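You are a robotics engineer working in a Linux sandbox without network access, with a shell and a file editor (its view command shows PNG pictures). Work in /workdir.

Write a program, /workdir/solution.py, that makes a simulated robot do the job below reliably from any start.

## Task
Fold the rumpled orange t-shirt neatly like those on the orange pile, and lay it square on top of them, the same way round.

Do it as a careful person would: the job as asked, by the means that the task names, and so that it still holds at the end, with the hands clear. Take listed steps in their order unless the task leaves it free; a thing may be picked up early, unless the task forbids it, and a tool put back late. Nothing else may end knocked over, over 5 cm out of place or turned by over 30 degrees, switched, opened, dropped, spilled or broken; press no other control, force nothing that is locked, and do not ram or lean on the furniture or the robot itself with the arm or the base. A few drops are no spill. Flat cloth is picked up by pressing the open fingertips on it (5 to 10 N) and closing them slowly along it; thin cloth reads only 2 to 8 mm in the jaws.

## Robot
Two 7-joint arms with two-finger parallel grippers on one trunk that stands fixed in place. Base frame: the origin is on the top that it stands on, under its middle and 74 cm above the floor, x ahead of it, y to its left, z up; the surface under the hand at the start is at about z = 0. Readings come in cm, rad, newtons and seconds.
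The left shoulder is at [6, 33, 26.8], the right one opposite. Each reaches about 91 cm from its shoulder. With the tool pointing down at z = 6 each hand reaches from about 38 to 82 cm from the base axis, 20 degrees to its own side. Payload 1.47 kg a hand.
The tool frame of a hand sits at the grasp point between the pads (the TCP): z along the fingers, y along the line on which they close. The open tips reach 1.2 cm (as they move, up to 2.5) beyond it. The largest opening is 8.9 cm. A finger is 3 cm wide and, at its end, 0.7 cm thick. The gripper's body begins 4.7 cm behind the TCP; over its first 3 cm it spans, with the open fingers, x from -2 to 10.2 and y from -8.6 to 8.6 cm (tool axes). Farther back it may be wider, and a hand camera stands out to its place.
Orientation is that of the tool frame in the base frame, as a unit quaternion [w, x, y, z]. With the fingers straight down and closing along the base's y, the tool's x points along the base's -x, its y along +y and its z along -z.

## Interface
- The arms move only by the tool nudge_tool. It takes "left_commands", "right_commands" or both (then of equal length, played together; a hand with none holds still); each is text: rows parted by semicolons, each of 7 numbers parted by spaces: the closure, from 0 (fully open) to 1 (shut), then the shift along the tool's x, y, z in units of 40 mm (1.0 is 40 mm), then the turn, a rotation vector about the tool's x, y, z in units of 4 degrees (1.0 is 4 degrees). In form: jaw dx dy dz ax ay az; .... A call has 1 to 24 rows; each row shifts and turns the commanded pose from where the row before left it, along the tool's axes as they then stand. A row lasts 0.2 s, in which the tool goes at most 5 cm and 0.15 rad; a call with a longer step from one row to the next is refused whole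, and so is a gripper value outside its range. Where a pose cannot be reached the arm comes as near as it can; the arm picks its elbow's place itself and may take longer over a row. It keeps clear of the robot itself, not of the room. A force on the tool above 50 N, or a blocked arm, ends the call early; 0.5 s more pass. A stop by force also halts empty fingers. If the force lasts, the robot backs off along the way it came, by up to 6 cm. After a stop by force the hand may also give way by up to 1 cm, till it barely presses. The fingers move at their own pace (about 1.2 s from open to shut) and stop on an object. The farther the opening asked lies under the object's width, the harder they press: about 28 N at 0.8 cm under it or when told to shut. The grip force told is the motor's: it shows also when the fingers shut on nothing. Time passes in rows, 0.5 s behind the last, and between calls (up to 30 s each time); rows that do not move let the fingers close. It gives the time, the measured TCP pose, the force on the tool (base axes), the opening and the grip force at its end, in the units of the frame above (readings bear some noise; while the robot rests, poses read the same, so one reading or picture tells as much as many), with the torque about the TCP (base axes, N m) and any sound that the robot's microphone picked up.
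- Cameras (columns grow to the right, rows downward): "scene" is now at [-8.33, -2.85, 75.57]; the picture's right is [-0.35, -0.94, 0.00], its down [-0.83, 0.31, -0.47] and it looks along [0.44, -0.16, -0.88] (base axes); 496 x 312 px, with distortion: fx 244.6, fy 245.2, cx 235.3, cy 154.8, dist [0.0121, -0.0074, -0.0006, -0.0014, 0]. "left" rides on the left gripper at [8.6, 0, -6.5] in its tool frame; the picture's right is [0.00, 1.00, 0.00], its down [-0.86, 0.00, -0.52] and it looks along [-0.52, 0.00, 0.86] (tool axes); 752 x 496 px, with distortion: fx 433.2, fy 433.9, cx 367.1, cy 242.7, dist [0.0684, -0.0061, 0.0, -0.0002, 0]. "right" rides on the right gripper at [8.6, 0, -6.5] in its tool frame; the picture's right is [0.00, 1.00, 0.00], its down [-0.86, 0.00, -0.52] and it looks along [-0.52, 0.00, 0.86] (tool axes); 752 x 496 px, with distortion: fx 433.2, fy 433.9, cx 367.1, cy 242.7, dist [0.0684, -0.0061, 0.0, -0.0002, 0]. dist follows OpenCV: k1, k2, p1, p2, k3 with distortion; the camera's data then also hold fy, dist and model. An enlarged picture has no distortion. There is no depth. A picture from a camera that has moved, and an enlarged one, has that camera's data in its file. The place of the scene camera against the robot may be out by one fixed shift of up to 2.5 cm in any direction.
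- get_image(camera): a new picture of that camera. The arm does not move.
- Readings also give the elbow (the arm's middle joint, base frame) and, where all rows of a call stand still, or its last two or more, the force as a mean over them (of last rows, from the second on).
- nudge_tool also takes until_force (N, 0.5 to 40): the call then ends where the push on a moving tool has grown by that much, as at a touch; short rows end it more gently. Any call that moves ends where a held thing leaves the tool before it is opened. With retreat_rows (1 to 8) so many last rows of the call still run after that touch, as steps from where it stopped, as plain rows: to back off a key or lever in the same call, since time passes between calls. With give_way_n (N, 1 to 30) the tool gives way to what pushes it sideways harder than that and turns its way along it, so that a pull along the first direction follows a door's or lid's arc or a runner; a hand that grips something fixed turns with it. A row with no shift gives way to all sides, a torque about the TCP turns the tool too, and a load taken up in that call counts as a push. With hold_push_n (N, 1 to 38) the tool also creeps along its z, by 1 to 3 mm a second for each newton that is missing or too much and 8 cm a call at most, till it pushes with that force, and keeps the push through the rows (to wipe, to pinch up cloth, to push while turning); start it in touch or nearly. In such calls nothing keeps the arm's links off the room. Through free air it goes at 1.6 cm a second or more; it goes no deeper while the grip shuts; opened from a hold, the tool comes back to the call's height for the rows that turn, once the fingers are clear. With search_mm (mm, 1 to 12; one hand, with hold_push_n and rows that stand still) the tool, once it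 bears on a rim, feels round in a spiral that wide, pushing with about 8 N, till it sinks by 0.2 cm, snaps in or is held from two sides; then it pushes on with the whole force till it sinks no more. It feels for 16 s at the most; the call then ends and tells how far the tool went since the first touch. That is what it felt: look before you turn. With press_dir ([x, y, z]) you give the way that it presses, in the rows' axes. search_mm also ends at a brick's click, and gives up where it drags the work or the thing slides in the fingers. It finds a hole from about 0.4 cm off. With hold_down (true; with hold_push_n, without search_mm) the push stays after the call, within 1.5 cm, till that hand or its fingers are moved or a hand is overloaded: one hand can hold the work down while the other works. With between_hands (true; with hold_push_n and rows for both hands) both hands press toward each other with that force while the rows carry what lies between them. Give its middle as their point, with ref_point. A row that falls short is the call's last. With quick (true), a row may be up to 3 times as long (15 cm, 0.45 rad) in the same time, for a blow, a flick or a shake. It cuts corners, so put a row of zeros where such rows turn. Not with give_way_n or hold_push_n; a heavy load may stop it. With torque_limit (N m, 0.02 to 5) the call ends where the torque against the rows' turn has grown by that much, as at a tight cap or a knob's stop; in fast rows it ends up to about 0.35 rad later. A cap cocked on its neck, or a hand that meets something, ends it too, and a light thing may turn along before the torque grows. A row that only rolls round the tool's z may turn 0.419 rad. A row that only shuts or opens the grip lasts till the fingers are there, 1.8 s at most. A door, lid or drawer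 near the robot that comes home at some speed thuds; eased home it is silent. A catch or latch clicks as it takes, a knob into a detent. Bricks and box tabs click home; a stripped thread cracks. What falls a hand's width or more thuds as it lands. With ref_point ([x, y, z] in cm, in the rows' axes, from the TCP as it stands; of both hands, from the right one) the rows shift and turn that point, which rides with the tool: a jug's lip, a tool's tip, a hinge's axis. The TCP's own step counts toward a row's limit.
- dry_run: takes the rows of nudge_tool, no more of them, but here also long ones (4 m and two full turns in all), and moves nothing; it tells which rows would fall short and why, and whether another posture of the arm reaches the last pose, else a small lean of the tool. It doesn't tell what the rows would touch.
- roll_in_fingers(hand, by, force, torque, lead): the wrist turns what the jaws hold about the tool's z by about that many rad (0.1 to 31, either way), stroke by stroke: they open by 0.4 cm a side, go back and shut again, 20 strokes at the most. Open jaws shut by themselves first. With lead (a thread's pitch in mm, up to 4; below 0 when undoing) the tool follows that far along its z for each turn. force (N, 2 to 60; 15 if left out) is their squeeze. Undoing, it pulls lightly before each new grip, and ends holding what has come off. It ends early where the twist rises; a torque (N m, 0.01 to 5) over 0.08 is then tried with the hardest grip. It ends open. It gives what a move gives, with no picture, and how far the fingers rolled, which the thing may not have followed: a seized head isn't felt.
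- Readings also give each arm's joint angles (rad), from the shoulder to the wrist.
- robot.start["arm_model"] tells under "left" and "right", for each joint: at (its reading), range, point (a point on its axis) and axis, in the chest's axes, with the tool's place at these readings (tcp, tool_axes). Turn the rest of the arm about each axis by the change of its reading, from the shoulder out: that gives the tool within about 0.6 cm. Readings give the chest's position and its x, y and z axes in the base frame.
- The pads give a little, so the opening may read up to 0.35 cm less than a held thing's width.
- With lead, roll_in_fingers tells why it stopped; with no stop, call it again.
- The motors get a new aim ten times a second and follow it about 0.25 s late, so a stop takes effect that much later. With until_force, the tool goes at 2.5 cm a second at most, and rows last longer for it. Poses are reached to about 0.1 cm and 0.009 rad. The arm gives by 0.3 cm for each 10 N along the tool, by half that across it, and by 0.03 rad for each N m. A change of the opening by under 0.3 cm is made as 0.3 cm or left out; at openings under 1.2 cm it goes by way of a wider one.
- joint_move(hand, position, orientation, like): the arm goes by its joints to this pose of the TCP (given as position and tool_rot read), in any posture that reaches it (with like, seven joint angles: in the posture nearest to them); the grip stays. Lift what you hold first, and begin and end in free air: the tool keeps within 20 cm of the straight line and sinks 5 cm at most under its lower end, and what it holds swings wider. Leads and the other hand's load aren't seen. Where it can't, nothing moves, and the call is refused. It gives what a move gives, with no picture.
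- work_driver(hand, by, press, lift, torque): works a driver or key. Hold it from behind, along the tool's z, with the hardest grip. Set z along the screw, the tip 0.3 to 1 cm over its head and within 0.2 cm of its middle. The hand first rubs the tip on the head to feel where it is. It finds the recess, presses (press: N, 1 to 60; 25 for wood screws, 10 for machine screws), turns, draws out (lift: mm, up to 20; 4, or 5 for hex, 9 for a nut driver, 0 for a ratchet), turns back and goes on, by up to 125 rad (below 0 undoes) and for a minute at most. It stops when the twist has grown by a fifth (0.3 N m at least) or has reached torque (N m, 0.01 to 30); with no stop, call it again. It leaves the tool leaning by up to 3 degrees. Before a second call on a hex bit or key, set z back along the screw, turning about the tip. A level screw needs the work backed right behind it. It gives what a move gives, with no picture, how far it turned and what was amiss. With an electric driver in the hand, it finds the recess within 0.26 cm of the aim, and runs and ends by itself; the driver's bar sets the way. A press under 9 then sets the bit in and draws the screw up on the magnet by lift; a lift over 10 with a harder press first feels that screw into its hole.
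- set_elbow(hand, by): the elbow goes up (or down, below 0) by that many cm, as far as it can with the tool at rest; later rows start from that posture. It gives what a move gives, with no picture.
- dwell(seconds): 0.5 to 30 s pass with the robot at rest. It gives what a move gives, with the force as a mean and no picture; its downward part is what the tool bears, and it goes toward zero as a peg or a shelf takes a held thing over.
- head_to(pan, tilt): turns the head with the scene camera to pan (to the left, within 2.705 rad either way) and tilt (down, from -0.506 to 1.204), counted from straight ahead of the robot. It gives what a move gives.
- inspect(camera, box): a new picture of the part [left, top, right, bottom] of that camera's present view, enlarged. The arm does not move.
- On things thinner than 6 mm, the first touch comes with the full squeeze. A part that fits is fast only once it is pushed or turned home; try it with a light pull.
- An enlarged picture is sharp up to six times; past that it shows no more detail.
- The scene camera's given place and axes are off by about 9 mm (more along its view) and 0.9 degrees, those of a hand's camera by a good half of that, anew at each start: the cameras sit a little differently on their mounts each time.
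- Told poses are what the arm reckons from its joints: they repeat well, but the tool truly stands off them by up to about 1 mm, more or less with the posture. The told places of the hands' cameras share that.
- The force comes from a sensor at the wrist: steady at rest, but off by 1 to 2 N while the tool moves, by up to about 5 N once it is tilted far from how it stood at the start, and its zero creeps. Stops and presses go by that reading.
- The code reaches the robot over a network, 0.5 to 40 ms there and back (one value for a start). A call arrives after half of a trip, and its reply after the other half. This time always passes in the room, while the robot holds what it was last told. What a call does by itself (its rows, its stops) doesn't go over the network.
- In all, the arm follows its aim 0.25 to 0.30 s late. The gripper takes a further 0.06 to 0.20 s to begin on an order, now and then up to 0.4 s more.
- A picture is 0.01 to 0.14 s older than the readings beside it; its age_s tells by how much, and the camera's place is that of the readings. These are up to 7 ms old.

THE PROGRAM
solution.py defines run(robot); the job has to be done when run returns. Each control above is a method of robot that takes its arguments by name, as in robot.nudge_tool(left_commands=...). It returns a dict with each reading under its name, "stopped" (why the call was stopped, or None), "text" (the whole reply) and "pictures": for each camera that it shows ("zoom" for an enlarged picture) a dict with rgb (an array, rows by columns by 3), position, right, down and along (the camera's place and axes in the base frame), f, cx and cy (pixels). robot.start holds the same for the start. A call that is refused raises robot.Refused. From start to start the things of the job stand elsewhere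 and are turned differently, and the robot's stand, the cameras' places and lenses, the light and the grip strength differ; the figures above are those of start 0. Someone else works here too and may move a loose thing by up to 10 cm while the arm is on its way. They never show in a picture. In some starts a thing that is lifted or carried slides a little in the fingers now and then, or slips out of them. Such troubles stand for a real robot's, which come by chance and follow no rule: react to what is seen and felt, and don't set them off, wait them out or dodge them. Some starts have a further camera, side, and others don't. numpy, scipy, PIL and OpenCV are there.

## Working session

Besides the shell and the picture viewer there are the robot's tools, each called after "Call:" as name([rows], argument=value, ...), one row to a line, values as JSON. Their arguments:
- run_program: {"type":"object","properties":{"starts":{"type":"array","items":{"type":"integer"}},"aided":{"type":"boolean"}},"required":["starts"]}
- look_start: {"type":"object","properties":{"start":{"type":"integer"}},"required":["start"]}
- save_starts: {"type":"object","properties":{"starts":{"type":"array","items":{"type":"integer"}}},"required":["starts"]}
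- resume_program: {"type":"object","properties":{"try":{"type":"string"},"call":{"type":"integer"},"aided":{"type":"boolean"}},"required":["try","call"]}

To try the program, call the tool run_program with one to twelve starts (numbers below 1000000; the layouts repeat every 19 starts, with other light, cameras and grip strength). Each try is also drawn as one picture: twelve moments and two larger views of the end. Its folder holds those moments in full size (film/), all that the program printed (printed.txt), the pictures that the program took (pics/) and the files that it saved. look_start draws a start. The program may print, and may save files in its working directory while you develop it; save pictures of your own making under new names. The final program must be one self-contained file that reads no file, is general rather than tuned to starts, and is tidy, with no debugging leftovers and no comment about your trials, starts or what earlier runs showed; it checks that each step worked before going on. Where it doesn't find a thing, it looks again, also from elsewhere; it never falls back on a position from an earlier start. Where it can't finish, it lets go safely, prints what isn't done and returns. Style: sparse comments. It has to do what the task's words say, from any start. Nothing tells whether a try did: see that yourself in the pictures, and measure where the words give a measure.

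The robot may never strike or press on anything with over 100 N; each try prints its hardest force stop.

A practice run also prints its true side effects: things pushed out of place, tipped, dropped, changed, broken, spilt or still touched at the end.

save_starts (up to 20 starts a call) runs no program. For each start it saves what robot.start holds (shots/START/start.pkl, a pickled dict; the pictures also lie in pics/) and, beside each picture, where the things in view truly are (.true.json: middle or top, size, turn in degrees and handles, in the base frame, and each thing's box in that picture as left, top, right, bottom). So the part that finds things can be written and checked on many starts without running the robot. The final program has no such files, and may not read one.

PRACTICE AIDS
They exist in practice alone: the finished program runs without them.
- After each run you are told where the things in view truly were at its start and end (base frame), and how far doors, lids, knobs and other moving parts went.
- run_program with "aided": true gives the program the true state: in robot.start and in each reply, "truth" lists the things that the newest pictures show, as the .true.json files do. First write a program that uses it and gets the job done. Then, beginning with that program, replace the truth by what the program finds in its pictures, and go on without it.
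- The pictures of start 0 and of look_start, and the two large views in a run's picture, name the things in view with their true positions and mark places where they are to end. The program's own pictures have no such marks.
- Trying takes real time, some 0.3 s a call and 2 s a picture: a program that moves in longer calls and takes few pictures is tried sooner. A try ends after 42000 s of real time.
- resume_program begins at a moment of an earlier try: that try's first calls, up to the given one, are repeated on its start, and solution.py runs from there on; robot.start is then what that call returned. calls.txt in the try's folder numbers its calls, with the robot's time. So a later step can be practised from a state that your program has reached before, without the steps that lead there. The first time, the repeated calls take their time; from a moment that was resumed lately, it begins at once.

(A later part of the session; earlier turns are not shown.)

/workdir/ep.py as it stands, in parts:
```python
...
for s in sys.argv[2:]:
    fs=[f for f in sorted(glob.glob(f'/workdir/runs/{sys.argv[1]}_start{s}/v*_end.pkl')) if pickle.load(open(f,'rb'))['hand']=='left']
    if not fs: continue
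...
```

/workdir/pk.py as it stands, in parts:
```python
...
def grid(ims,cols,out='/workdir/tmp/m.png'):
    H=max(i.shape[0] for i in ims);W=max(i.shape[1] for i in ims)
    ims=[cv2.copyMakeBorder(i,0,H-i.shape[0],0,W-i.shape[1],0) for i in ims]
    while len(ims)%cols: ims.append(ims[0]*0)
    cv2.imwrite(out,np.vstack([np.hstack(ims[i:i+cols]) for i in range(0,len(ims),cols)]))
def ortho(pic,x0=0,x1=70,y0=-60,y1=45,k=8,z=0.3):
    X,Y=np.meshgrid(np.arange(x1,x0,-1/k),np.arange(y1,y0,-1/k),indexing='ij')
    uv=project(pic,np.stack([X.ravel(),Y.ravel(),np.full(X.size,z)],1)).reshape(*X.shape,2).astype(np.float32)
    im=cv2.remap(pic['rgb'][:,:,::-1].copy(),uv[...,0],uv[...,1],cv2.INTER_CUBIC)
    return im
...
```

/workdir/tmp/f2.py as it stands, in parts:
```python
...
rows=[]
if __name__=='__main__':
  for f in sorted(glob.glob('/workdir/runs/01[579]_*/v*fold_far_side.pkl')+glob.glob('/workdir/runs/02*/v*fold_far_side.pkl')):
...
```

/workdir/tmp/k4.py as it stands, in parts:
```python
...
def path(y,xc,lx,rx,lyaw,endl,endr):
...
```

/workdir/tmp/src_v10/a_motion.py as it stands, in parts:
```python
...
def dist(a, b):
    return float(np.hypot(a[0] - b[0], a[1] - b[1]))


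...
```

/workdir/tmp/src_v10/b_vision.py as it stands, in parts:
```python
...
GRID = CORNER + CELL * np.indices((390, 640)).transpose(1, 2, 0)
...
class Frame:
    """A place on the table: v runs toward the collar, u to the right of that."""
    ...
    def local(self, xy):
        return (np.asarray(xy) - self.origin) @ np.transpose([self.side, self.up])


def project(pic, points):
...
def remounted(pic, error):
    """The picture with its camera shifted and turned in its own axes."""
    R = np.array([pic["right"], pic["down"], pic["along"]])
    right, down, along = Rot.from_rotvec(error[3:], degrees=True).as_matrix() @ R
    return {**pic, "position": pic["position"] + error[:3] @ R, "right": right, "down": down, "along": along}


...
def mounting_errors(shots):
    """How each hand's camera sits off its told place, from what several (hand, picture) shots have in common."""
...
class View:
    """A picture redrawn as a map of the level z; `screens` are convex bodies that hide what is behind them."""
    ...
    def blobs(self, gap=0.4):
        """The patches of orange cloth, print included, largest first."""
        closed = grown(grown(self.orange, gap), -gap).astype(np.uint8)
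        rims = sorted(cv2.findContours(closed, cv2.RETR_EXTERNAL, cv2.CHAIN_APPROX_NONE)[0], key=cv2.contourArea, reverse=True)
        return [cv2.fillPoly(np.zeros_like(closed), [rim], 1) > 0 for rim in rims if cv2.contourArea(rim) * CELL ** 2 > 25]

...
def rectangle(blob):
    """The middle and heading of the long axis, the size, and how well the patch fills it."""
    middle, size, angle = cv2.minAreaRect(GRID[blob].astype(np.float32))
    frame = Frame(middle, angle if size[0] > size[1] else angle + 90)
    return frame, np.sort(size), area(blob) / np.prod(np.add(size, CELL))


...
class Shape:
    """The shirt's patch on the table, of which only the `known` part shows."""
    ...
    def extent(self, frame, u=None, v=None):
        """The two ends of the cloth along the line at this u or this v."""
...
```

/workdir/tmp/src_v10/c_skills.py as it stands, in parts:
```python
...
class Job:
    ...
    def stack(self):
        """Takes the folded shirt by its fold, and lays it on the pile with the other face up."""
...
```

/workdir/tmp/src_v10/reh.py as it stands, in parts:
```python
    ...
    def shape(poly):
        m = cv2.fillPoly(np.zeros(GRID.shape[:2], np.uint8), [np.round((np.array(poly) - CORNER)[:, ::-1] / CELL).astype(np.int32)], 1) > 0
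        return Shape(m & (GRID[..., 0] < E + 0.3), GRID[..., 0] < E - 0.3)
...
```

Call:
run_program(starts=[1000,1001,1002,1003,1004,1005,1006,1007,1008,1009,1010,1011])

```text
start 1000: the program ran to its end; ended at 525 s after 264 calls; force stops 0; side effects: none; picture: runs/022_start1000/film.png
truly, at the start (base frame, cm): orange t-shirt middle [22.1, -15.4, 2.6], its own corners (two of the hem, then the upper outer ends) [[20.2, -15.5, 0.1], [25.7, -19.4, 0.1], [29.1, -21.8, 0.5], [13.0, -11.4, 0.1]], the middle of its top edge [26.8, -25.9, 0.1], 24% lying open; green plug middle [42.1, -58.7, 0.5], turned 0.0 degrees; blue plug middle [33.6, -60.9, 0.5], turned 0.0 degrees; folded orange t-shirt middle [31.1, 19.7, 5.2], turned 90.0 degrees; folded orange t-shirt middle [30.4, 20.3, 3.1], turned 91.0 degrees; folded orange t-shirt middle [30.1, 19.9, 1.0], turned 89.0 degrees
truly, at the end (base frame, cm): orange t-shirt middle [33.0, 20.4, 7.5], its own corners (two of the hem, then the upper outer ends) [[24.9, 17.1, 7.0], [27.3, 24.0, 7.2], [27.3, 15.6, 8.6], [29.0, 25.5, 7.6]], the middle of its top edge [20.9, 21.8, 6.4], 29% lying open; folded orange t-shirt middle [31.6, 20.3, 5.2], turned 87.0 degrees; green plug middle [42.1, -58.7, 0.5], turned 0.0 degrees; blue plug middle [33.6, -60.9, 0.5], turned 0.0 degrees

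start 1001: the program ran to its end; ended at 234 s after 130 calls; force stops 0; side effects: none; picture: runs/022_start1001/film.png
truly, at the start (base frame, cm): orange t-shirt middle [30.8, 1.0, 2.6], its own corners (two of the hem, then the upper outer ends) [[29.0, 1.5, 0.1], [33.0, -3.9, 0.1], [35.5, -7.2, 0.5], [23.5, 7.7, 0.1]], the middle of its top edge [32.0, -10.4, 0.1], 24% lying open; folded orange t-shirt middle [32.1, 26.1, 5.2], turned 74.0 degrees; folded orange t-shirt middle [31.4, 26.6, 1.0], turned 72.0 degrees; grey plug middle [35.0, -49.9, 0.6], turned 0.0 degrees; blue plug middle [43.6, -50.9, 0.5], turned 0.0 degrees; green plug middle [52.1, -48.7, 0.5], turned 0.0 degrees
truly, at the end (base frame, cm): orange t-shirt middle [33.7, 25.7, 7.6], its own corners (two of the hem, then the upper outer ends) [[25.0, 23.9, 6.7], [28.4, 29.6, 7.3], [27.1, 22.9, 8.1], [29.9, 29.2, 7.3]], the middle of its top edge [22.2, 27.7, 6.4], 29% lying open; grey plug middle [35.0, -49.9, 0.6], turned 0.0 degrees; folded orange t-shirt middle [32.3, 26.1, 5.2], turned 74.0 degrees; blue plug middle [43.6, -50.9, 0.5], turned 0.0 degrees

start 1002: the program ran to its end; ended at 289 s after 152 calls; force stops 1, the hardest at 50 N; side effects: none; picture: runs/022_start1002/film.png
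truly, at the start (base frame, cm): orange t-shirt middle [18.7, -12.9, 2.6], its own corners (two of the hem, then the upper outer ends) [[17.0, -12.3, 0.1], [20.5, -18.0, 0.1], [22.7, -21.5, 0.5], [12.0, -5.7, 0.1]], the middle of its top edge [19.0, -24.4, 0.1], 24% lying open; green plug middle [37.1, -63.7, 0.5], turned 0.0 degrees; folded orange t-shirt middle [28.4, 18.4, 5.2], turned 89.0 degrees; folded orange t-shirt middle [27.9, 19.0, 3.1], turned 90.0 degrees; folded orange t-shirt middle [27.5, 18.6, 1.0], turned 88.0 degrees
truly, at the end (base frame, cm): orange t-shirt middle [29.8, 18.7, 7.6], its own corners (two of the hem, then the upper outer ends) [[22.9, 12.5, 7.1], [22.9, 22.7, 8.1], [23.3, 15.3, 8.2], [26.1, 23.2, 7.5]], the middle of its top edge [18.6, 17.3, 6.4], 29% lying open; folded orange t-shirt middle [28.7, 18.8, 5.2], turned 88.0 degrees

start 1003: the program ran to its end; ended at 444 s after 229 calls; force stops 0; side effects: none; picture: runs/022_start1003/film.png
truly, at the start (base frame, cm): orange t-shirt middle [34.6, 3.3, 2.6], its own corners (two of the hem, then the upper outer ends) [[32.7, 3.7, 0.1], [36.9, -1.5, 0.1], [39.5, -4.8, 0.5], [27.0, 9.7, 0.1]], the middle of its top edge [36.2, -8.1, 0.1], 24% lying open; folded orange t-shirt middle [35.8, 34.4, 5.2], turned 94.0 degrees; folded orange t-shirt middle [34.6, 34.2, 1.0], turned 92.0 degrees; green plug middle [52.1, -48.7, 0.5], turned 0.0 degrees
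truly, at the end (base frame, cm): orange t-shirt middle [37.7, 33.7, 7.6], its own corners (two of the hem, then the upper outer ends) [[29.8, 30.8, 6.8], [29.2, 40.0, 7.1], [33.3, 27.2, 8.8], [33.1, 37.9, 7.8]], the middle of its top edge [26.6, 32.0, 6.4], 26% lying open; folded orange t-shirt middle [35.9, 33.6, 5.2], turned 94.0 degrees; grey plug middle [35.0, -49.9, 0.6], turned 0.0 degrees; blue plug middle [43.6, -50.9, 0.5], turned 0.0 degrees

start 1004: the program ran to its end; ended at 253 s after 134 calls; force stops 0; side effects: none; picture: runs/022_start1004/film.png
truly, at the start (base frame, cm): orange t-shirt middle [28.2, -11.3, 2.6], its own corners (two of the hem, then the upper outer ends) [[26.3, -11.0, 0.1], [30.8, -15.9, 0.1], [33.7, -19.0, 0.5], [20.2, -5.4, 0.1]], the middle of its top edge [30.6, -22.5, 0.1], 24% lying open; folded orange t-shirt middle [27.5, 22.0, 5.2], turned 69.0 degrees; green plug middle [47.1, -53.7, 0.5], turned 0.0 degrees; folded orange t-shirt middle [26.9, 22.2, 1.0], turned 67.0 degrees; blue plug middle [38.6, -55.9, 0.5], turned 0.0 degrees
truly, at the end (base frame, cm): orange t-shirt middle [28.5, 21.2, 7.7], its own corners (two of the hem, then the upper outer ends) [[19.6, 14.1, 6.6], [23.7, 25.4, 6.9], [22.8, 18.4, 9.5], [23.3, 24.1, 7.2]], the middle of its top edge [18.1, 24.8, 6.4], 28% lying open; blue plug middle [38.6, -55.9, 0.5], turned 0.0 degrees; grey plug middle [30.0, -54.9, 0.6], turned 0.0 degrees; folded orange t-shirt middle [27.5, 22.0, 5.2], turned 69.0 degrees; green plug middle [47.1, -53.7, 0.5], turned 0.0 degrees

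start 1005: the program ran to its end; ended at 501 s after 248 calls; force stops 0; side effects: none; picture: runs/022_start1005/film.png
truly, at the start (base frame, cm): orange t-shirt middle [34.3, -9.6, 2.6], its own corners (two of the hem, then the upper outer ends) [[32.6, -8.6, 0.1], [35.0, -14.9, 0.1], [36.5, -18.8, 0.5], [29.0, -1.2, 0.1]], the middle of its top edge [32.3, -20.9, 0.1], 24% lying open; folded orange t-shirt middle [35.1, 16.9, 5.2], turned 109.0 degrees; folded orange t-shirt middle [34.2, 16.6, 1.0], turned 107.0 degrees; grey plug middle [35.0, -59.9, 0.6], turned 0.0 degrees; blue plug middle [43.6, -60.9, 0.5], turned 0.0 degrees; green plug middle [52.1, -58.7, 0.5], turned 0.0 degrees
truly, at the end (base frame, cm): orange t-shirt middle [37.7, 17.5, 7.4], its own corners (two of the hem, then the upper outer ends) [[31.5, 12.2, 7.0], [31.2, 20.1, 8.1], [32.5, 11.9, 7.8], [32.4, 20.1, 7.0]], the middle of its top edge [26.7, 12.7, 6.4], 30% lying open; folded orange t-shirt middle [36.8, 16.9, 5.2], turned 110.0 degrees; grey plug middle [35.0, -59.9, 0.6], turned 0.0 degrees; folded orange t-shirt middle [36.1, 17.6, 3.1], turned 112.0 degrees; blue plug middle [43.6, -60.9, 0.5], turned 0.0 degrees

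start 1006: the program ran to its end; ended at 235 s after 127 calls; force stops 0; side effects: none; picture: runs/022_start1006/film.png
truly, at the start (base frame, cm): orange t-shirt middle [23.5, -7.0, 2.6], its own corners (two of the hem, then the upper outer ends) [[21.8, -6.2, 0.1], [25.0, -12.1, 0.1], [27.0, -15.8, 0.5], [17.2, 0.7, 0.1]], the middle of its top edge [23.1, -18.5, 0.1], 24% lying open; green plug middle [42.1, -58.7, 0.5], turned 0.0 degrees; blue plug middle [33.6, -60.9, 0.5], turned 0.0 degrees; folded orange t-shirt middle [31.3, 24.2, 5.2], turned 122.0 degrees; folded orange t-shirt middle [30.7, 25.0, 3.1], turned 124.0 degrees
truly, at the end (base frame, cm): orange t-shirt middle [33.3, 25.2, 7.6], its own corners (two of the hem, then the upper outer ends) [[29.4, 16.9, 8.1], [23.0, 25.5, 6.9], [34.6, 17.5, 9.0], [27.6, 25.8, 7.3]], the middle of its top edge [24.1, 19.3, 6.4], 27% lying open; folded orange t-shirt middle [31.8, 24.6, 5.2], turned 123.0 degrees; folded orange t-shirt middle [31.2, 25.4, 3.1], turned 124.0 degrees; green plug middle [42.1, -58.7, 0.5], turned 0.0 degrees; blue plug middle [33.6, -60.9, 0.5], turned 0.0 degrees

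start 1007: the program ran to its end; ended at 234 s after 121 calls; force stops 0; side effects: none; picture: runs/022_start1007/film.png
truly, at the start (base frame, cm): orange t-shirt middle [31.9, -7.7, 2.6], its own corners (two of the hem, then the upper outer ends) [[30.3, -6.7, 0.1], [32.5, -13.0, 0.1], [34.0, -17.0, 0.5], [26.8, 0.8, 0.1]], the middle of its top edge [29.8, -19.0, 0.1], 24% lying open; green plug middle [47.1, -58.7, 0.5], turned 0.0 degrees; blue plug middle [38.6, -60.9, 0.5], turned 0.0 degrees; folded orange t-shirt middle [24.9, 16.7, 5.2], turned 84.0 degrees
truly, at the end (base frame, cm): orange t-shirt middle [26.6, 17.6, 7.7], its own corners (two of the hem, then the upper outer ends) [[19.1, 14.3, 6.4], [18.5, 25.3, 6.4], [20.5, 15.3, 8.5], [22.4, 21.4, 7.9]], the middle of its top edge [15.4, 19.3, 6.4], 30% lying open; blue plug middle [38.6, -60.9, 0.5], turned 0.0 degrees; green plug middle [47.1, -58.7, 0.5], turned 0.0 degrees; grey plug middle [30.0, -59.9, 0.6], turned 0.0 degrees; folded orange t-shirt middle [25.0, 17.1, 5.2], turned 84.0 degrees

start 1008: the program ran to its end; ended at 235 s after 127 calls; force stops 0; side effects: none; picture: runs/022_start1008/film.png
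truly, at the start (base frame, cm): orange t-shirt middle [28.0, -10.4, 2.6], its own corners (two of the hem, then the upper outer ends) [[26.2, -10.0, 0.1], [30.4, -15.2, 0.1], [33.1, -18.5, 0.5], [20.5, -4.1, 0.1]], the middle of its top edge [29.7, -21.8, 0.1], 24% lying open; folded orange t-shirt middle [30.0, 30.6, 5.2], turned 118.0 degrees; folded orange t-shirt middle [29.4, 31.5, 3.1], turned 119.0 degrees; folded orange t-shirt middle [29.1, 30.7, 1.0], turned 117.0 degrees
truly, at the end (base frame, cm): orange t-shirt middle [31.1, 31.6, 7.7], its own corners (two of the hem, then the upper outer ends) [[29.6, 23.9, 8.3], [21.6, 34.3, 7.1], [27.2, 23.6, 7.4], [25.7, 35.1, 8.1]], the middle of its top edge [21.1, 25.6, 6.4], 27% lying open; folded orange t-shirt middle [30.0, 30.6, 5.2], turned 118.0 degrees; blue plug middle [38.6, -55.9, 0.5], turned 0.0 degrees; grey plug middle [30.0, -54.9, 0.6], turned 0.0 degrees; green plug middle [47.1, -53.7, 0.5], turned 0.0 degrees

start 1009: the program ran to its end; ended at 265 s after 134 calls; force stops 0; side effects: none; picture: runs/022_start1009/film.png
truly, at the start (base frame, cm): orange t-shirt middle [35.4, -19.3, 2.6], its own corners (two of the hem, then the upper outer ends) [[33.6, -19.0, 0.1], [37.9, -24.1, 0.1], [40.6, -27.3, 0.5], [27.7, -13.2, 0.1]], the middle of its top edge [37.4, -30.7, 0.1], 24% lying open; green plug middle [52.1, -58.7, 0.5], turned 0.0 degrees; blue plug middle [43.6, -60.9, 0.5], turned 0.0 degrees; folded orange t-shirt middle [35.3, 20.6, 5.2], turned 107.0 degrees; folded orange t-shirt middle [34.3, 20.1, 1.0], turned 105.0 degrees
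truly, at the end (base frame, cm): orange t-shirt middle [36.6, 21.0, 7.5], its own corners (two of the hem, then the upper outer ends) [[30.0, 14.4, 7.2], [29.3, 21.6, 7.1], [34.6, 14.6, 7.9], [30.4, 23.2, 7.2]], the middle of its top edge [25.2, 16.8, 6.4], 29% lying open; folded orange t-shirt middle [35.3, 20.6, 5.2], turned 107.0 degrees; grey plug middle [35.0, -59.9, 0.6], turned 0.0 degrees; blue plug middle [43.6, -60.9, 0.5], turned 0.0 degrees

start 1010: the program ran to its end; ended at 464 s after 231 calls; force stops 0; side effects: none; picture: runs/022_start1010/film.png
truly, at the start (base frame, cm): orange t-shirt middle [30.1, -12.2, 2.6], its own corners (two of the hem, then the upper outer ends) [[28.5, -11.2, 0.1], [30.7, -17.5, 0.1], [32.2, -21.5, 0.5], [25.0, -3.7, 0.1]], the middle of its top edge [27.9, -23.5, 0.1], 24% lying open; folded orange t-shirt middle [26.8, 16.4, 5.2], turned 92.0 degrees; grey plug middle [30.0, -64.9, 0.6], turned 0.0 degrees; blue plug middle [38.6, -65.9, 0.5], turned 0.0 degrees; green plug middle [47.1, -63.7, 0.5], turned 0.0 degrees
truly, at the end (base frame, cm): orange t-shirt middle [28.5, 16.2, 7.6], its own corners (two of the hem, then the upper outer ends) [[21.6, 12.6, 6.7], [21.0, 22.6, 7.2], [22.1, 12.1, 7.6], [22.8, 18.9, 6.8]], the middle of its top edge [16.6, 14.8, 6.4], 30% lying open; folded orange t-shirt middle [27.2, 16.7, 5.2], turned 91.0 degrees

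start 1011: the program ran to its end; ended at 632 s after 317 calls; force stops 0; side effects: none; picture: runs/022_start1011/film.png
truly, at the start (base frame, cm): orange t-shirt middle [31.0, 2.2, 2.6], its own corners (two of the hem, then the upper outer ends) [[29.3, 3.0, 0.1], [32.2, -3.1, 0.1], [34.0, -6.9, 0.5], [25.1, 10.1, 0.1]], the middle of its top edge [30.0, -9.3, 0.1], 24% lying open; folded orange t-shirt middle [33.6, 31.7, 5.2], turned 103.0 degrees; folded orange t-shirt middle [32.6, 31.1, 1.0], turned 102.0 degrees; grey plug middle [35.0, -49.9, 0.6], turned 0.0 degrees; blue plug middle [43.6, -50.9, 0.5], turned 0.0 degrees; green plug middle [52.1, -48.7, 0.5], turned 0.0 degrees
truly, at the end (base frame, cm): orange t-shirt middle [35.2, 32.1, 7.7], its own corners (two of the hem, then the upper outer ends) [[28.6, 25.3, 6.7], [29.5, 32.7, 6.9], [29.3, 28.3, 8.4], [28.7, 34.2, 7.3]], the middle of its top edge [24.0, 28.2, 6.4], 29% lying open; folded orange t-shirt middle [33.7, 31.8, 5.2], turned 103.0 degrees; grey plug middle [35.0, -49.9, 0.6], turned 0.0 degrees; blue plug middle [43.6, -50.9, 0.5], turned 0.0 degrees
```

```bash
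cd /workdir && cat runs/022_start*/printed.txt; ls runs/022_start1002 runs/022_start1002/film; ls runs/022_start1002/pics | grep png | tr '\n' ' '; cat runs/022_start1002/pics/$(ls runs/022_start1002/pics | grep json | tail -1); grep -v "nudge_tool$\|get_image$" runs/022_start1002/calls.txt | head -20
```

```text
runs/022_start1002:
calls.txt
film
film.png
pics
printed.txt
solution.py

runs/022_start1002/film:
00_0s.png
01_16s.png
02_33s.png
03_53s.png
04_74s.png
05_93s.png
06_124s.png
07_153s.png
08_182s.png
09_216s.png
10_254s.png
11_289s.png
000_left.png 000_right.png 000_scene.png 000_side.png 002_left.png 006_left.png 007_right.png 010_left.png 011_right.png 015_left.png 016_right.png 019_left.png 023_left.png 024_right.png 028_right.png 040_left.png 050_left.png 054_right.png 064_left.png 075_left.png 088_left.png 099_left.png 111_left.png 122_right.png 133_right.png 144_right.png 152_right.png 161_right.png 170_left.png 172_right.png 184_left.png {"position": [31.96, 21.6, 55.99], "right": [-0.9521, 0.3058, -0.0002], "down": [0.3032, 0.9441, 0.1294], "along": [0.0397, 0.1232, -0.9916], "f": 433.2, "cx": 367.1, "cy": 242.7, "fy": 433.9, "dist": [0.0684, -0.0061, 0.0, -0.0002, 0], "model": "radial", "age_s": 0.051}23 23.0 s joint_move
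67 113.0 s set_elbow
69 117.3 s joint_move
86 156.4 s set_elbow
88 159.3 s joint_move
97 179.3 s joint_move
130 245.9 s joint_move
150 286.2 s joint_move
```

```bash
cd /workdir && cat > jd.py <<'E'
"""jd.py run: judges unaided tries from their last picture; tmp/true_RUN.txt holds 'start pile_x pile_y yaw neck_x neck_y'"""
import sys,glob,json,cv2,numpy as np,pk,lib,pickle,os
def load(f):
    p={k:np.array(v) if isinstance(v,list) else v for k,v in json.load(open(f[:-3]+'json')).items()}; p['rgb']=cv2.imread(f)[:,:,::-1].copy(); return p
def shots(d): return [(f.split('_')[-1][:-4],f) for f in sorted(glob.glob(d+'/pics/*.png')) if f.endswith(('left.png','right.png')) and '/000_' not in f]
def mount(d):
    c='/workdir/tmp/mount_'+os.path.basename(d)+'.pkl'
    if not os.path.exists(c): pickle.dump(lib.mounting_errors([(h,load(f)) for h,f in shots(d)[1:10]]),open(c,'wb'))
    return pickle.load(open(c,'rb'))
if __name__=='__main__':
    ims=[]; k=13
    for l in open(f'/workdir/tmp/true_{sys.argv[1]}.txt'):
        s,*v=l.split(); x,y,yaw,nx,ny=map(float,v); d=f'/workdir/runs/{sys.argv[1]}_start{s}'
        h,f=shots(d)[-1]; pic=lib.remounted(load(f),mount(d)[h]); F=lib.Frame((x,y),yaw+90)
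        uv=np.stack(np.meshgrid(np.arange(-15,15,1/k),np.arange(16,-16,-1/k)),-1); xy=F(uv.reshape(-1,2)).reshape(uv.shape)
        im=cv2.remap(pic['rgb'][:,:,::-1],lib.project(pic,np.dstack([xy,np.full(xy.shape[:2],7.4)])).astype(np.float32),None,cv2.INTER_CUBIC).copy()
        px=lambda q:(int((q[0]+15)*k),int((16-q[1])*k))
        cv2.rectangle(im,px((-9.45,11.45)),px((9.45,-11.45)),(255,0,255),1)
        V=lib.View(pic,7.4); b=min(V.blobs(),key=lambda b:lib.dist(lib.GRID[b].mean(0),(x,y))); P=F.local(lib.GRID[b]); fr,size,fill=lib.rectangle(b); n=F.local((nx,ny))
        lo,hi=np.percentile(P,[0.05,99.95],axis=0)+[[-0.1],[0.1]]; sh=P[np.abs(P[:,1]-(n[1]-3))<0.6,0]
        cv2.circle(im,px(n),3,(255,255,0),1); cv2.putText(im,s,(4,14),0,0.5,(0,255,255),1); ims.append(im)
        print(s,'size',(size+0.2).round(1),'edges out L R collar fold',np.round([-lo[0]-9.45,hi[0]-9.45,hi[1]-11.45,-lo[1]-11.45],1),'turn %.0f'%((fr.angle-F.angle+90)%180-90),'collar off %.1f'%(n[0]-(sh.min()+sh.max())/2),'fill %.2f'%fill)
    pk.grid(ims,4)
E
cat > tmp/true_022.txt <<'E'
1000 31.6 20.3 87 20.9 21.8
1001 32.3 26.1 74 22.2 27.7
1002 28.7 18.8 88 18.6 17.3
1003 35.9 33.6 94 26.6 32.0
1004 27.5 22.0 69 18.1 24.8
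1005 36.8 16.9 110 26.7 12.7
1006 31.8 24.6 123 24.1 19.3
1007 25.0 17.1 84 15.4 19.3
1008 30.0 30.6 118 21.1 25.6
1009 35.3 20.6 107 25.2 16.8
1010 27.2 16.7 91 16.6 14.8
1011 33.7 31.8 103 24.0 28.2
E
python3 jd.py 022
```

```text
1000 size [19.3 24.2] edges out L R collar fold [-0.3  0.7  0.4  0.8] turn -2 collar off 0.3 fill 0.89
1001 size [20.  23.5] edges out L R collar fold [ 0.8  0.3 -0.   0.8] turn 3 collar off -0.9 fill 0.88
1002 size [20.6 23.2] edges out L R collar fold [1.2 0.3 0.  0.5] turn 5 collar off -1.5 fill 0.88
1003 size [19.2 22.8] edges out L R collar fold [ 0.5 -0.2 -0.9  1. ] turn 4 collar off -0.4 fill 0.88
1004 size [20.8 23. ] edges out L R collar fold [ 1.9  0.  -0.6  0.5] turn 4 collar off 0.3 fill 0.87
1005 size [20.7 23.9] edges out L R collar fold [0.8 0.9 0.5 0.4] turn 3 collar off -0.5 fill 0.86
1006 size [20.7 22.6] edges out L R collar fold [ 0.7  0.8 -0.8  0.4] turn 2 collar off -0.3 fill 0.85
1007 size [21.2 23.4] edges out L R collar fold [ 0.2  1.9 -0.7  0.9] turn 0 collar off 0.1 fill 0.87
1008 size [19.8 23.5] edges out L R collar fold [-0.4  1.   0.1  0.8] turn 4 collar off -0.3 fill 0.85
1009 size [19.6 24.1] edges out L R collar fold [ 1.  -0.2  0.4  0.8] turn 4 collar off 0.1 fill 0.90
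1010 size [21.1 24. ] edges out L R collar fold [1.9 0.2 0.4 0.8] turn 5 collar off -0.7 fill 0.86
1011 size [20.5 23.6] edges out L R collar fold [ 1.1  0.4 -0.   0.8] turn 3 collar off -0.9 fill 0.87
```

View /workdir/tmp/m.png

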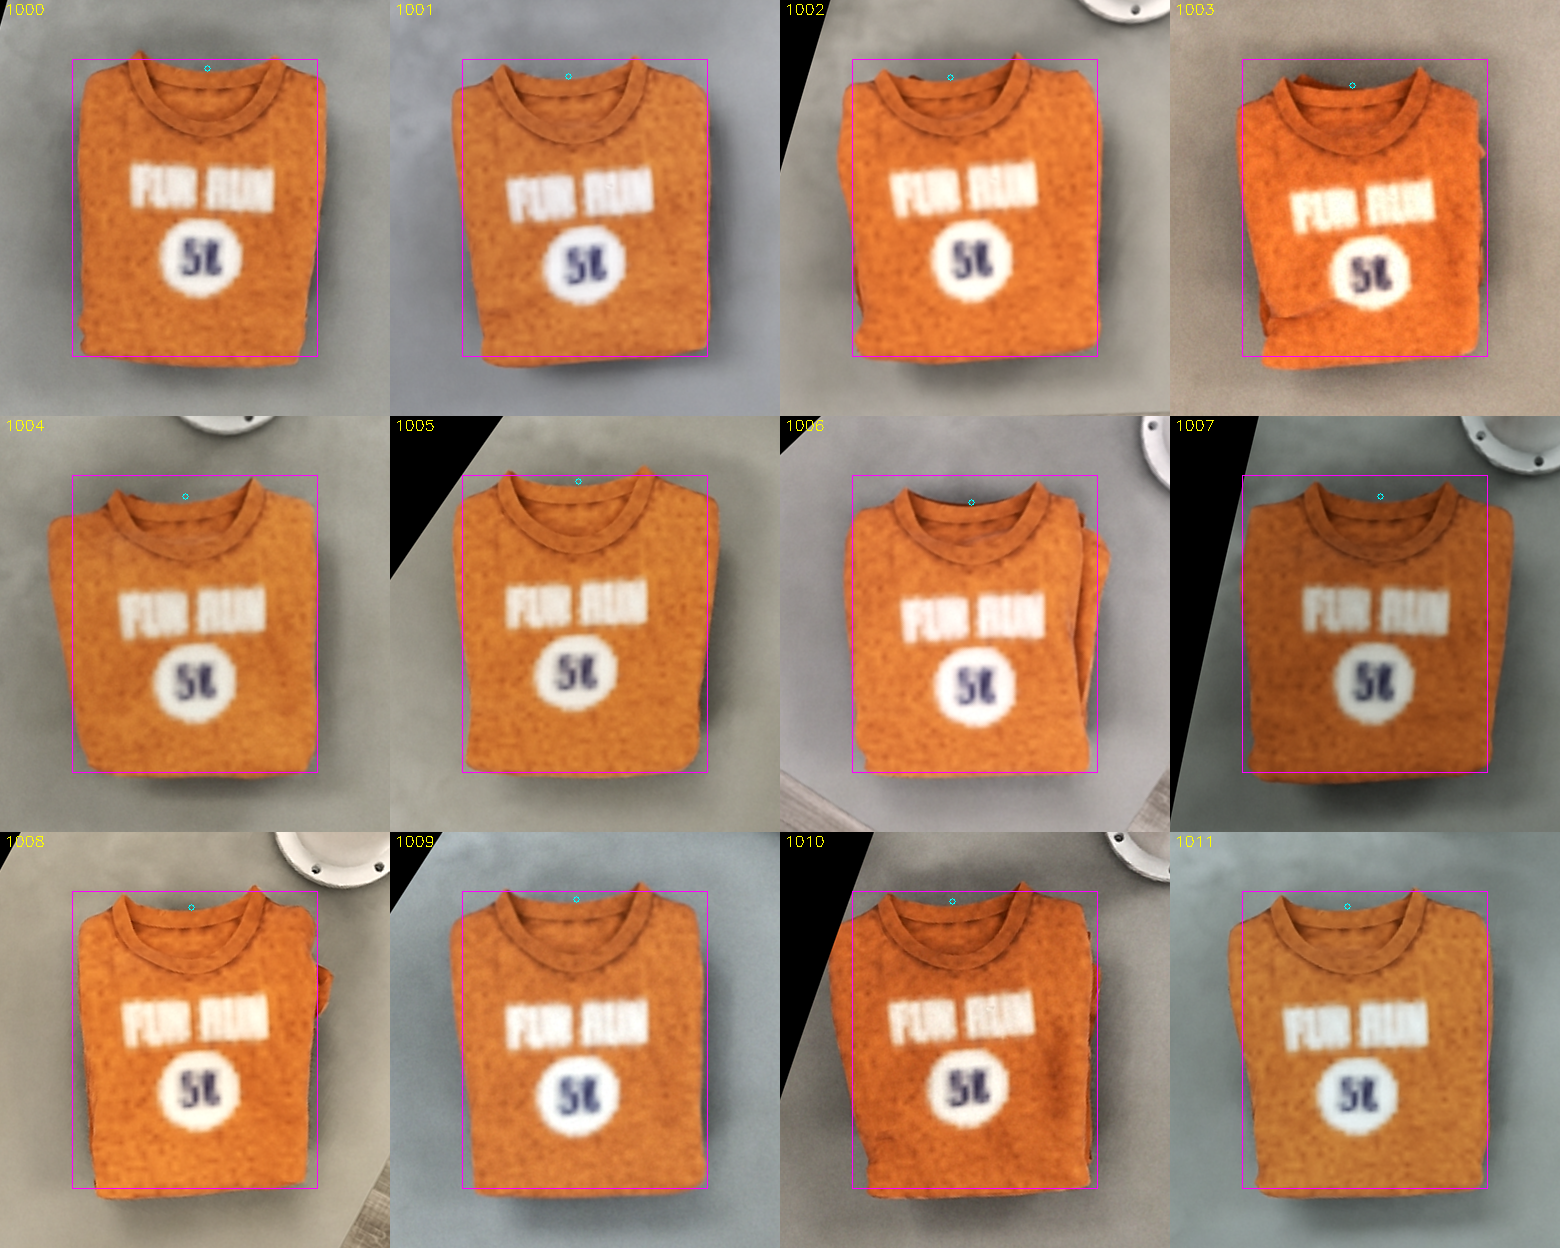

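```bash
cd /workdir && cat > jz.py <<'E'
"""jz.py run starts...: clean runs; views after the near fold, far fold and hem fold"""
import sys,cv2,numpy as np,pk,lib
from jd import *
ims=[]; k=8.5
for s in sys.argv[2:]:
    d=f'/workdir/runs/{sys.argv[1]}_start{s}'; m=mount(d); R=[f for h,f in shots(d) if h=='right'][-3:]; out=[]
    for f,z,w in zip(R,(0.5,0.9,1.2),(27,25,15)):
        pic=lib.remounted(load(f),m['right']); V=lib.View(pic,z); O=V.orange&(lib.GRID[...,0]<63)
        bs=V.blobs(); b=min(bs,key=lambda b:lib.GRID[b][:,1].min()); y0=lib.GRID[b][:,1].min(); o=lib.GRID[b&(lib.GRID[...,1]<y0+15)].mean(0)
        x=o[0]+4*(z==0.5); im=pk.ortho(pic,x-22,x+22,y0-3,y0-3+2*w,k,z); cv2.putText(im,f.split('start')[-1][:-4],(4,14),0,0.5,(0,255,255),1); ims.append(im)
        if z>0.6:
            b=b&(lib.GRID[...,1]<y0+(44.5 if z<1 else 24)); fr,size,fill=lib.rectangle(b); fr=lib.Frame(fr.origin,fr.angle+180*(fr.up[1]<0)); fr=lib.Frame(fr([0,-size[1]/2]),fr.angle); S=lib.Shape(b,V.seen)
            out.append((size.round(1),np.round([np.ptp(S.extent(fr,v=v)) for v in ((3,21,36) if z<1 else (3,16))],1)))
    print(s,*out)
rows=[np.hstack(ims[i:i+3]) for i in range(0,len(ims),3)]; H=min(r.shape[0] for r in rows); W=min(r.shape[1] for r in rows)
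cv2.imwrite('/workdir/tmp/m.png',np.vstack([r[:H,:W] for r in rows]))
E
python3 jz.py 022 1000 1001 1002 1005 1009 1011 1010 1007;  python3 jz.py 022 1006 1008 1003 1004
```

```text
1000 (array([18. , 43.9]), array([17.2, 18.1, 18.2])) (array([18.2, 23.2]), array([18.1, 18.3]))
1001 (array([18.4, 43.4]), array([16.5, 17.7, 18.6])) (array([18.2, 22.5]), array([18.1, 18.4]))
1002 (array([18.5, 43.7]), array([17.1, 18.7, 17.9])) (array([18.8, 22.4]), array([19.1, 17.7]))
1005 (array([18.8, 43.2]), array([17.1, 18. , 18.9])) (array([18.7, 22.9]), array([18.6, 18.9]))
1009 (array([18.2, 43.9]), array([16.7, 17.9, 18.5])) (array([18.2, 22.6]), array([18.1, 18.5]))
1011 (array([18.7, 43.4]), array([16.9, 18.5, 18.9])) (array([18.8, 22.4]), array([18.9, 19. ]))
1010 (array([18.2, 43.4]), array([16.5, 17.5, 18.1])) (array([18.2, 23.3]), array([18.1, 18.1]))
1007 (array([19.3, 43.6]), array([17.4, 18.6, 19.3])) (array([19.2, 22.1]), array([18.9, 19.4]))
1006 (array([17.8, 43.6]), array([17. , 18. , 17.6])) (array([18.2, 21.9]), array([18.5, 18.2]))
1008 (array([17.1, 43.5]), array([16.7, 17.1, 17.5])) (array([17.3, 22.4]), array([17.3, 17.5]))
1003 (array([17.2, 44. ]), array([17.1, 17.3, 17.5])) (array([18., 22.]), array([17.7, 17.7]))
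1004 (array([19., 44.]), array([16.7, 18.3, 19.3])) (array([19. , 21.8]), array([18.4, 19.3]))Traceback (most recent call last):
  File "/workdir/jz.py", line 15, in <module>
    rows=[np.hstack(ims[i:i+3]) for i in range(0,len(ims),3)]; H=min(r.shape[0] for r in rows); W=min(r.shape[1] for r in rows)
          ~~~~~~~~~^^^^^^^^^^^^
    return _nx.concatenate(arrs, 1, dtype=dtype, casting=casting)
           ~~~~~~~~~~~~~~~^^^^^^^^^^^^^^^^^^^^^^^^^^^^^^^^^^^^^^^
ValueError: all the input array dimensions except for the concatenation axis must match exactly, but along dimension 0, the array at index 0 has size 375 and the array at index 1 has size 374
```

```bash
cd /workdir && sed -i 's/ims.append(im)$/ims.append(im[:372])/' jz.py && python3 jz.py 022 1006 1008 1003 1004 >/dev/null
```

```text
(no output)
```

View /workdir/tmp/m.png

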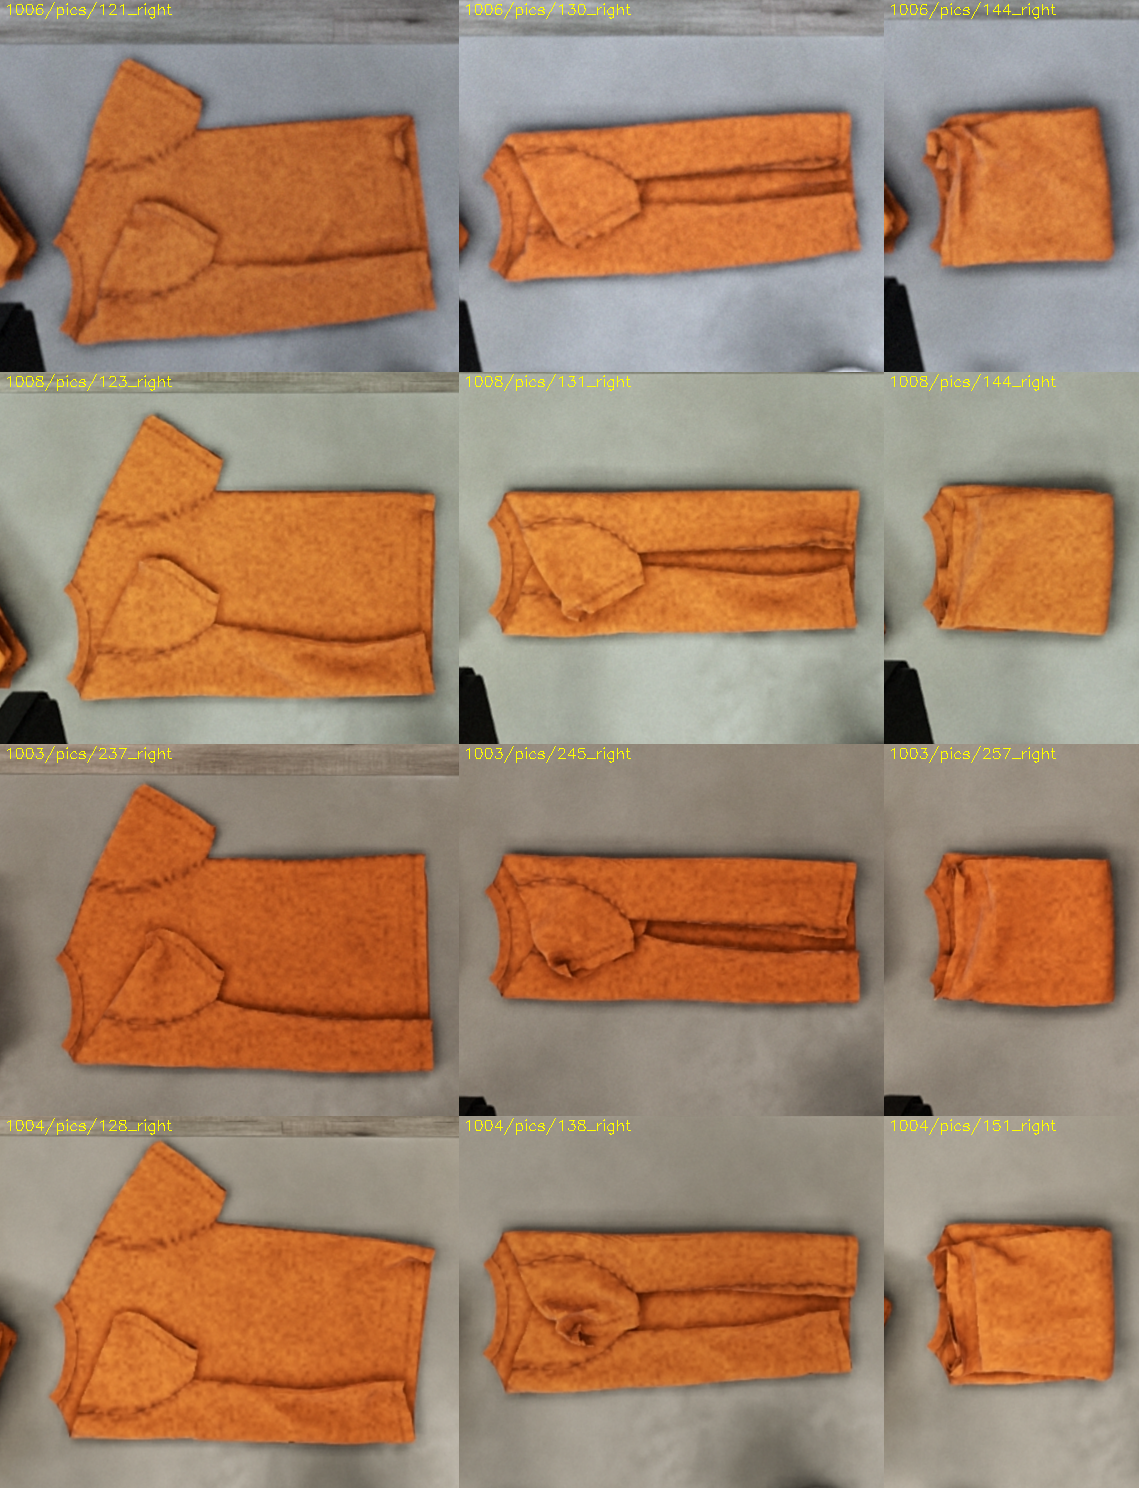

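```bash
cd /workdir && cat > jo.py <<'E'
"""jo.py run cols scale starts...: clean runs; all views after the survey (without those taken while hanging)"""
import sys,cv2,numpy as np,pk,lib
from jd import *
ims=[]; k=float(sys.argv[3])
for s in sys.argv[4:]:
    d=f'/workdir/runs/{sys.argv[1]}_start{s}'; m=mount(d)
    for h,f in shots(d)[11:]:
        p=load(f)
        if p['position'][2]<53: continue
        pic=lib.remounted(p,m[h]); pile=p['position'][1]>8
        im=pk.ortho(pic,10,64,*((-5,61) if pile else (-48,18)),k,7 if pile else 0.6); cv2.putText(im,s+'/'+f.split('/')[-1][:5],(4,12),0,0.45,(0,255,255),1); ims.append(im)
H=min(i.shape[0] for i in ims); W=min(i.shape[1] for i in ims); pk.grid([i[:H,:W] for i in ims],int(sys.argv[2]))
E
python3 jo.py 022 9 3.1 1011 1005 1000
```

```text
(no output)
```

```bash
cd /workdir; ls; cat mk.sh; wc -l src/* solution.py; diff -r src tmp/src_v10 && echo same
```

```text
__pycache__
cal.py
cr.py
ep.py
gr.py
jd.py
jo.py
jz.py
kin.py
lg.py
lib.py
lq.py
mk.sh
mock0.py
mont.py
nf.py
ov.py
pics
pk.py
rec.py
rq.py
runs
sh.py
shots
sim
sm.sh
solution.py
src
start0
tmp
zf.py
#!/bin/bash
# mk.sh [dev]
cd /workdir
if [ "$1" = dev ]; then cat src/a_motion.py src/b_vision.py src/c_skills.py src/dev.py > solution.py
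else cat src/a_motion.py src/b_vision.py src/c_skills.py | python3 -c "
import sys,re
s=sys.stdin.read().replace('\n    def note(self, *a): pass\n','')
sys.stdout.write(re.sub(r'(?m)^ *(self|job)\.note\(.*\n','',s))" > solution.py
fi
python3 -m py_compile solution.py && wc -l solution.py
   229 src/a_motion.py
   276 src/b_vision.py
    92 src/base0.py
   128 src/base1.py
   153 src/base2.py
   558 src/c_skills.py
    74 src/dev.py
    20 src/e1.py
    36 src/e2.py
    11 src/e3.py
    19 src/e4.py
   144 src/e5.py
   212 src/e6.py
    47 src/reh.py
    23 src/t1.py
    44 src/t2.py
    25 src/t3.py
  1053 solution.py
  3144 total
same
```

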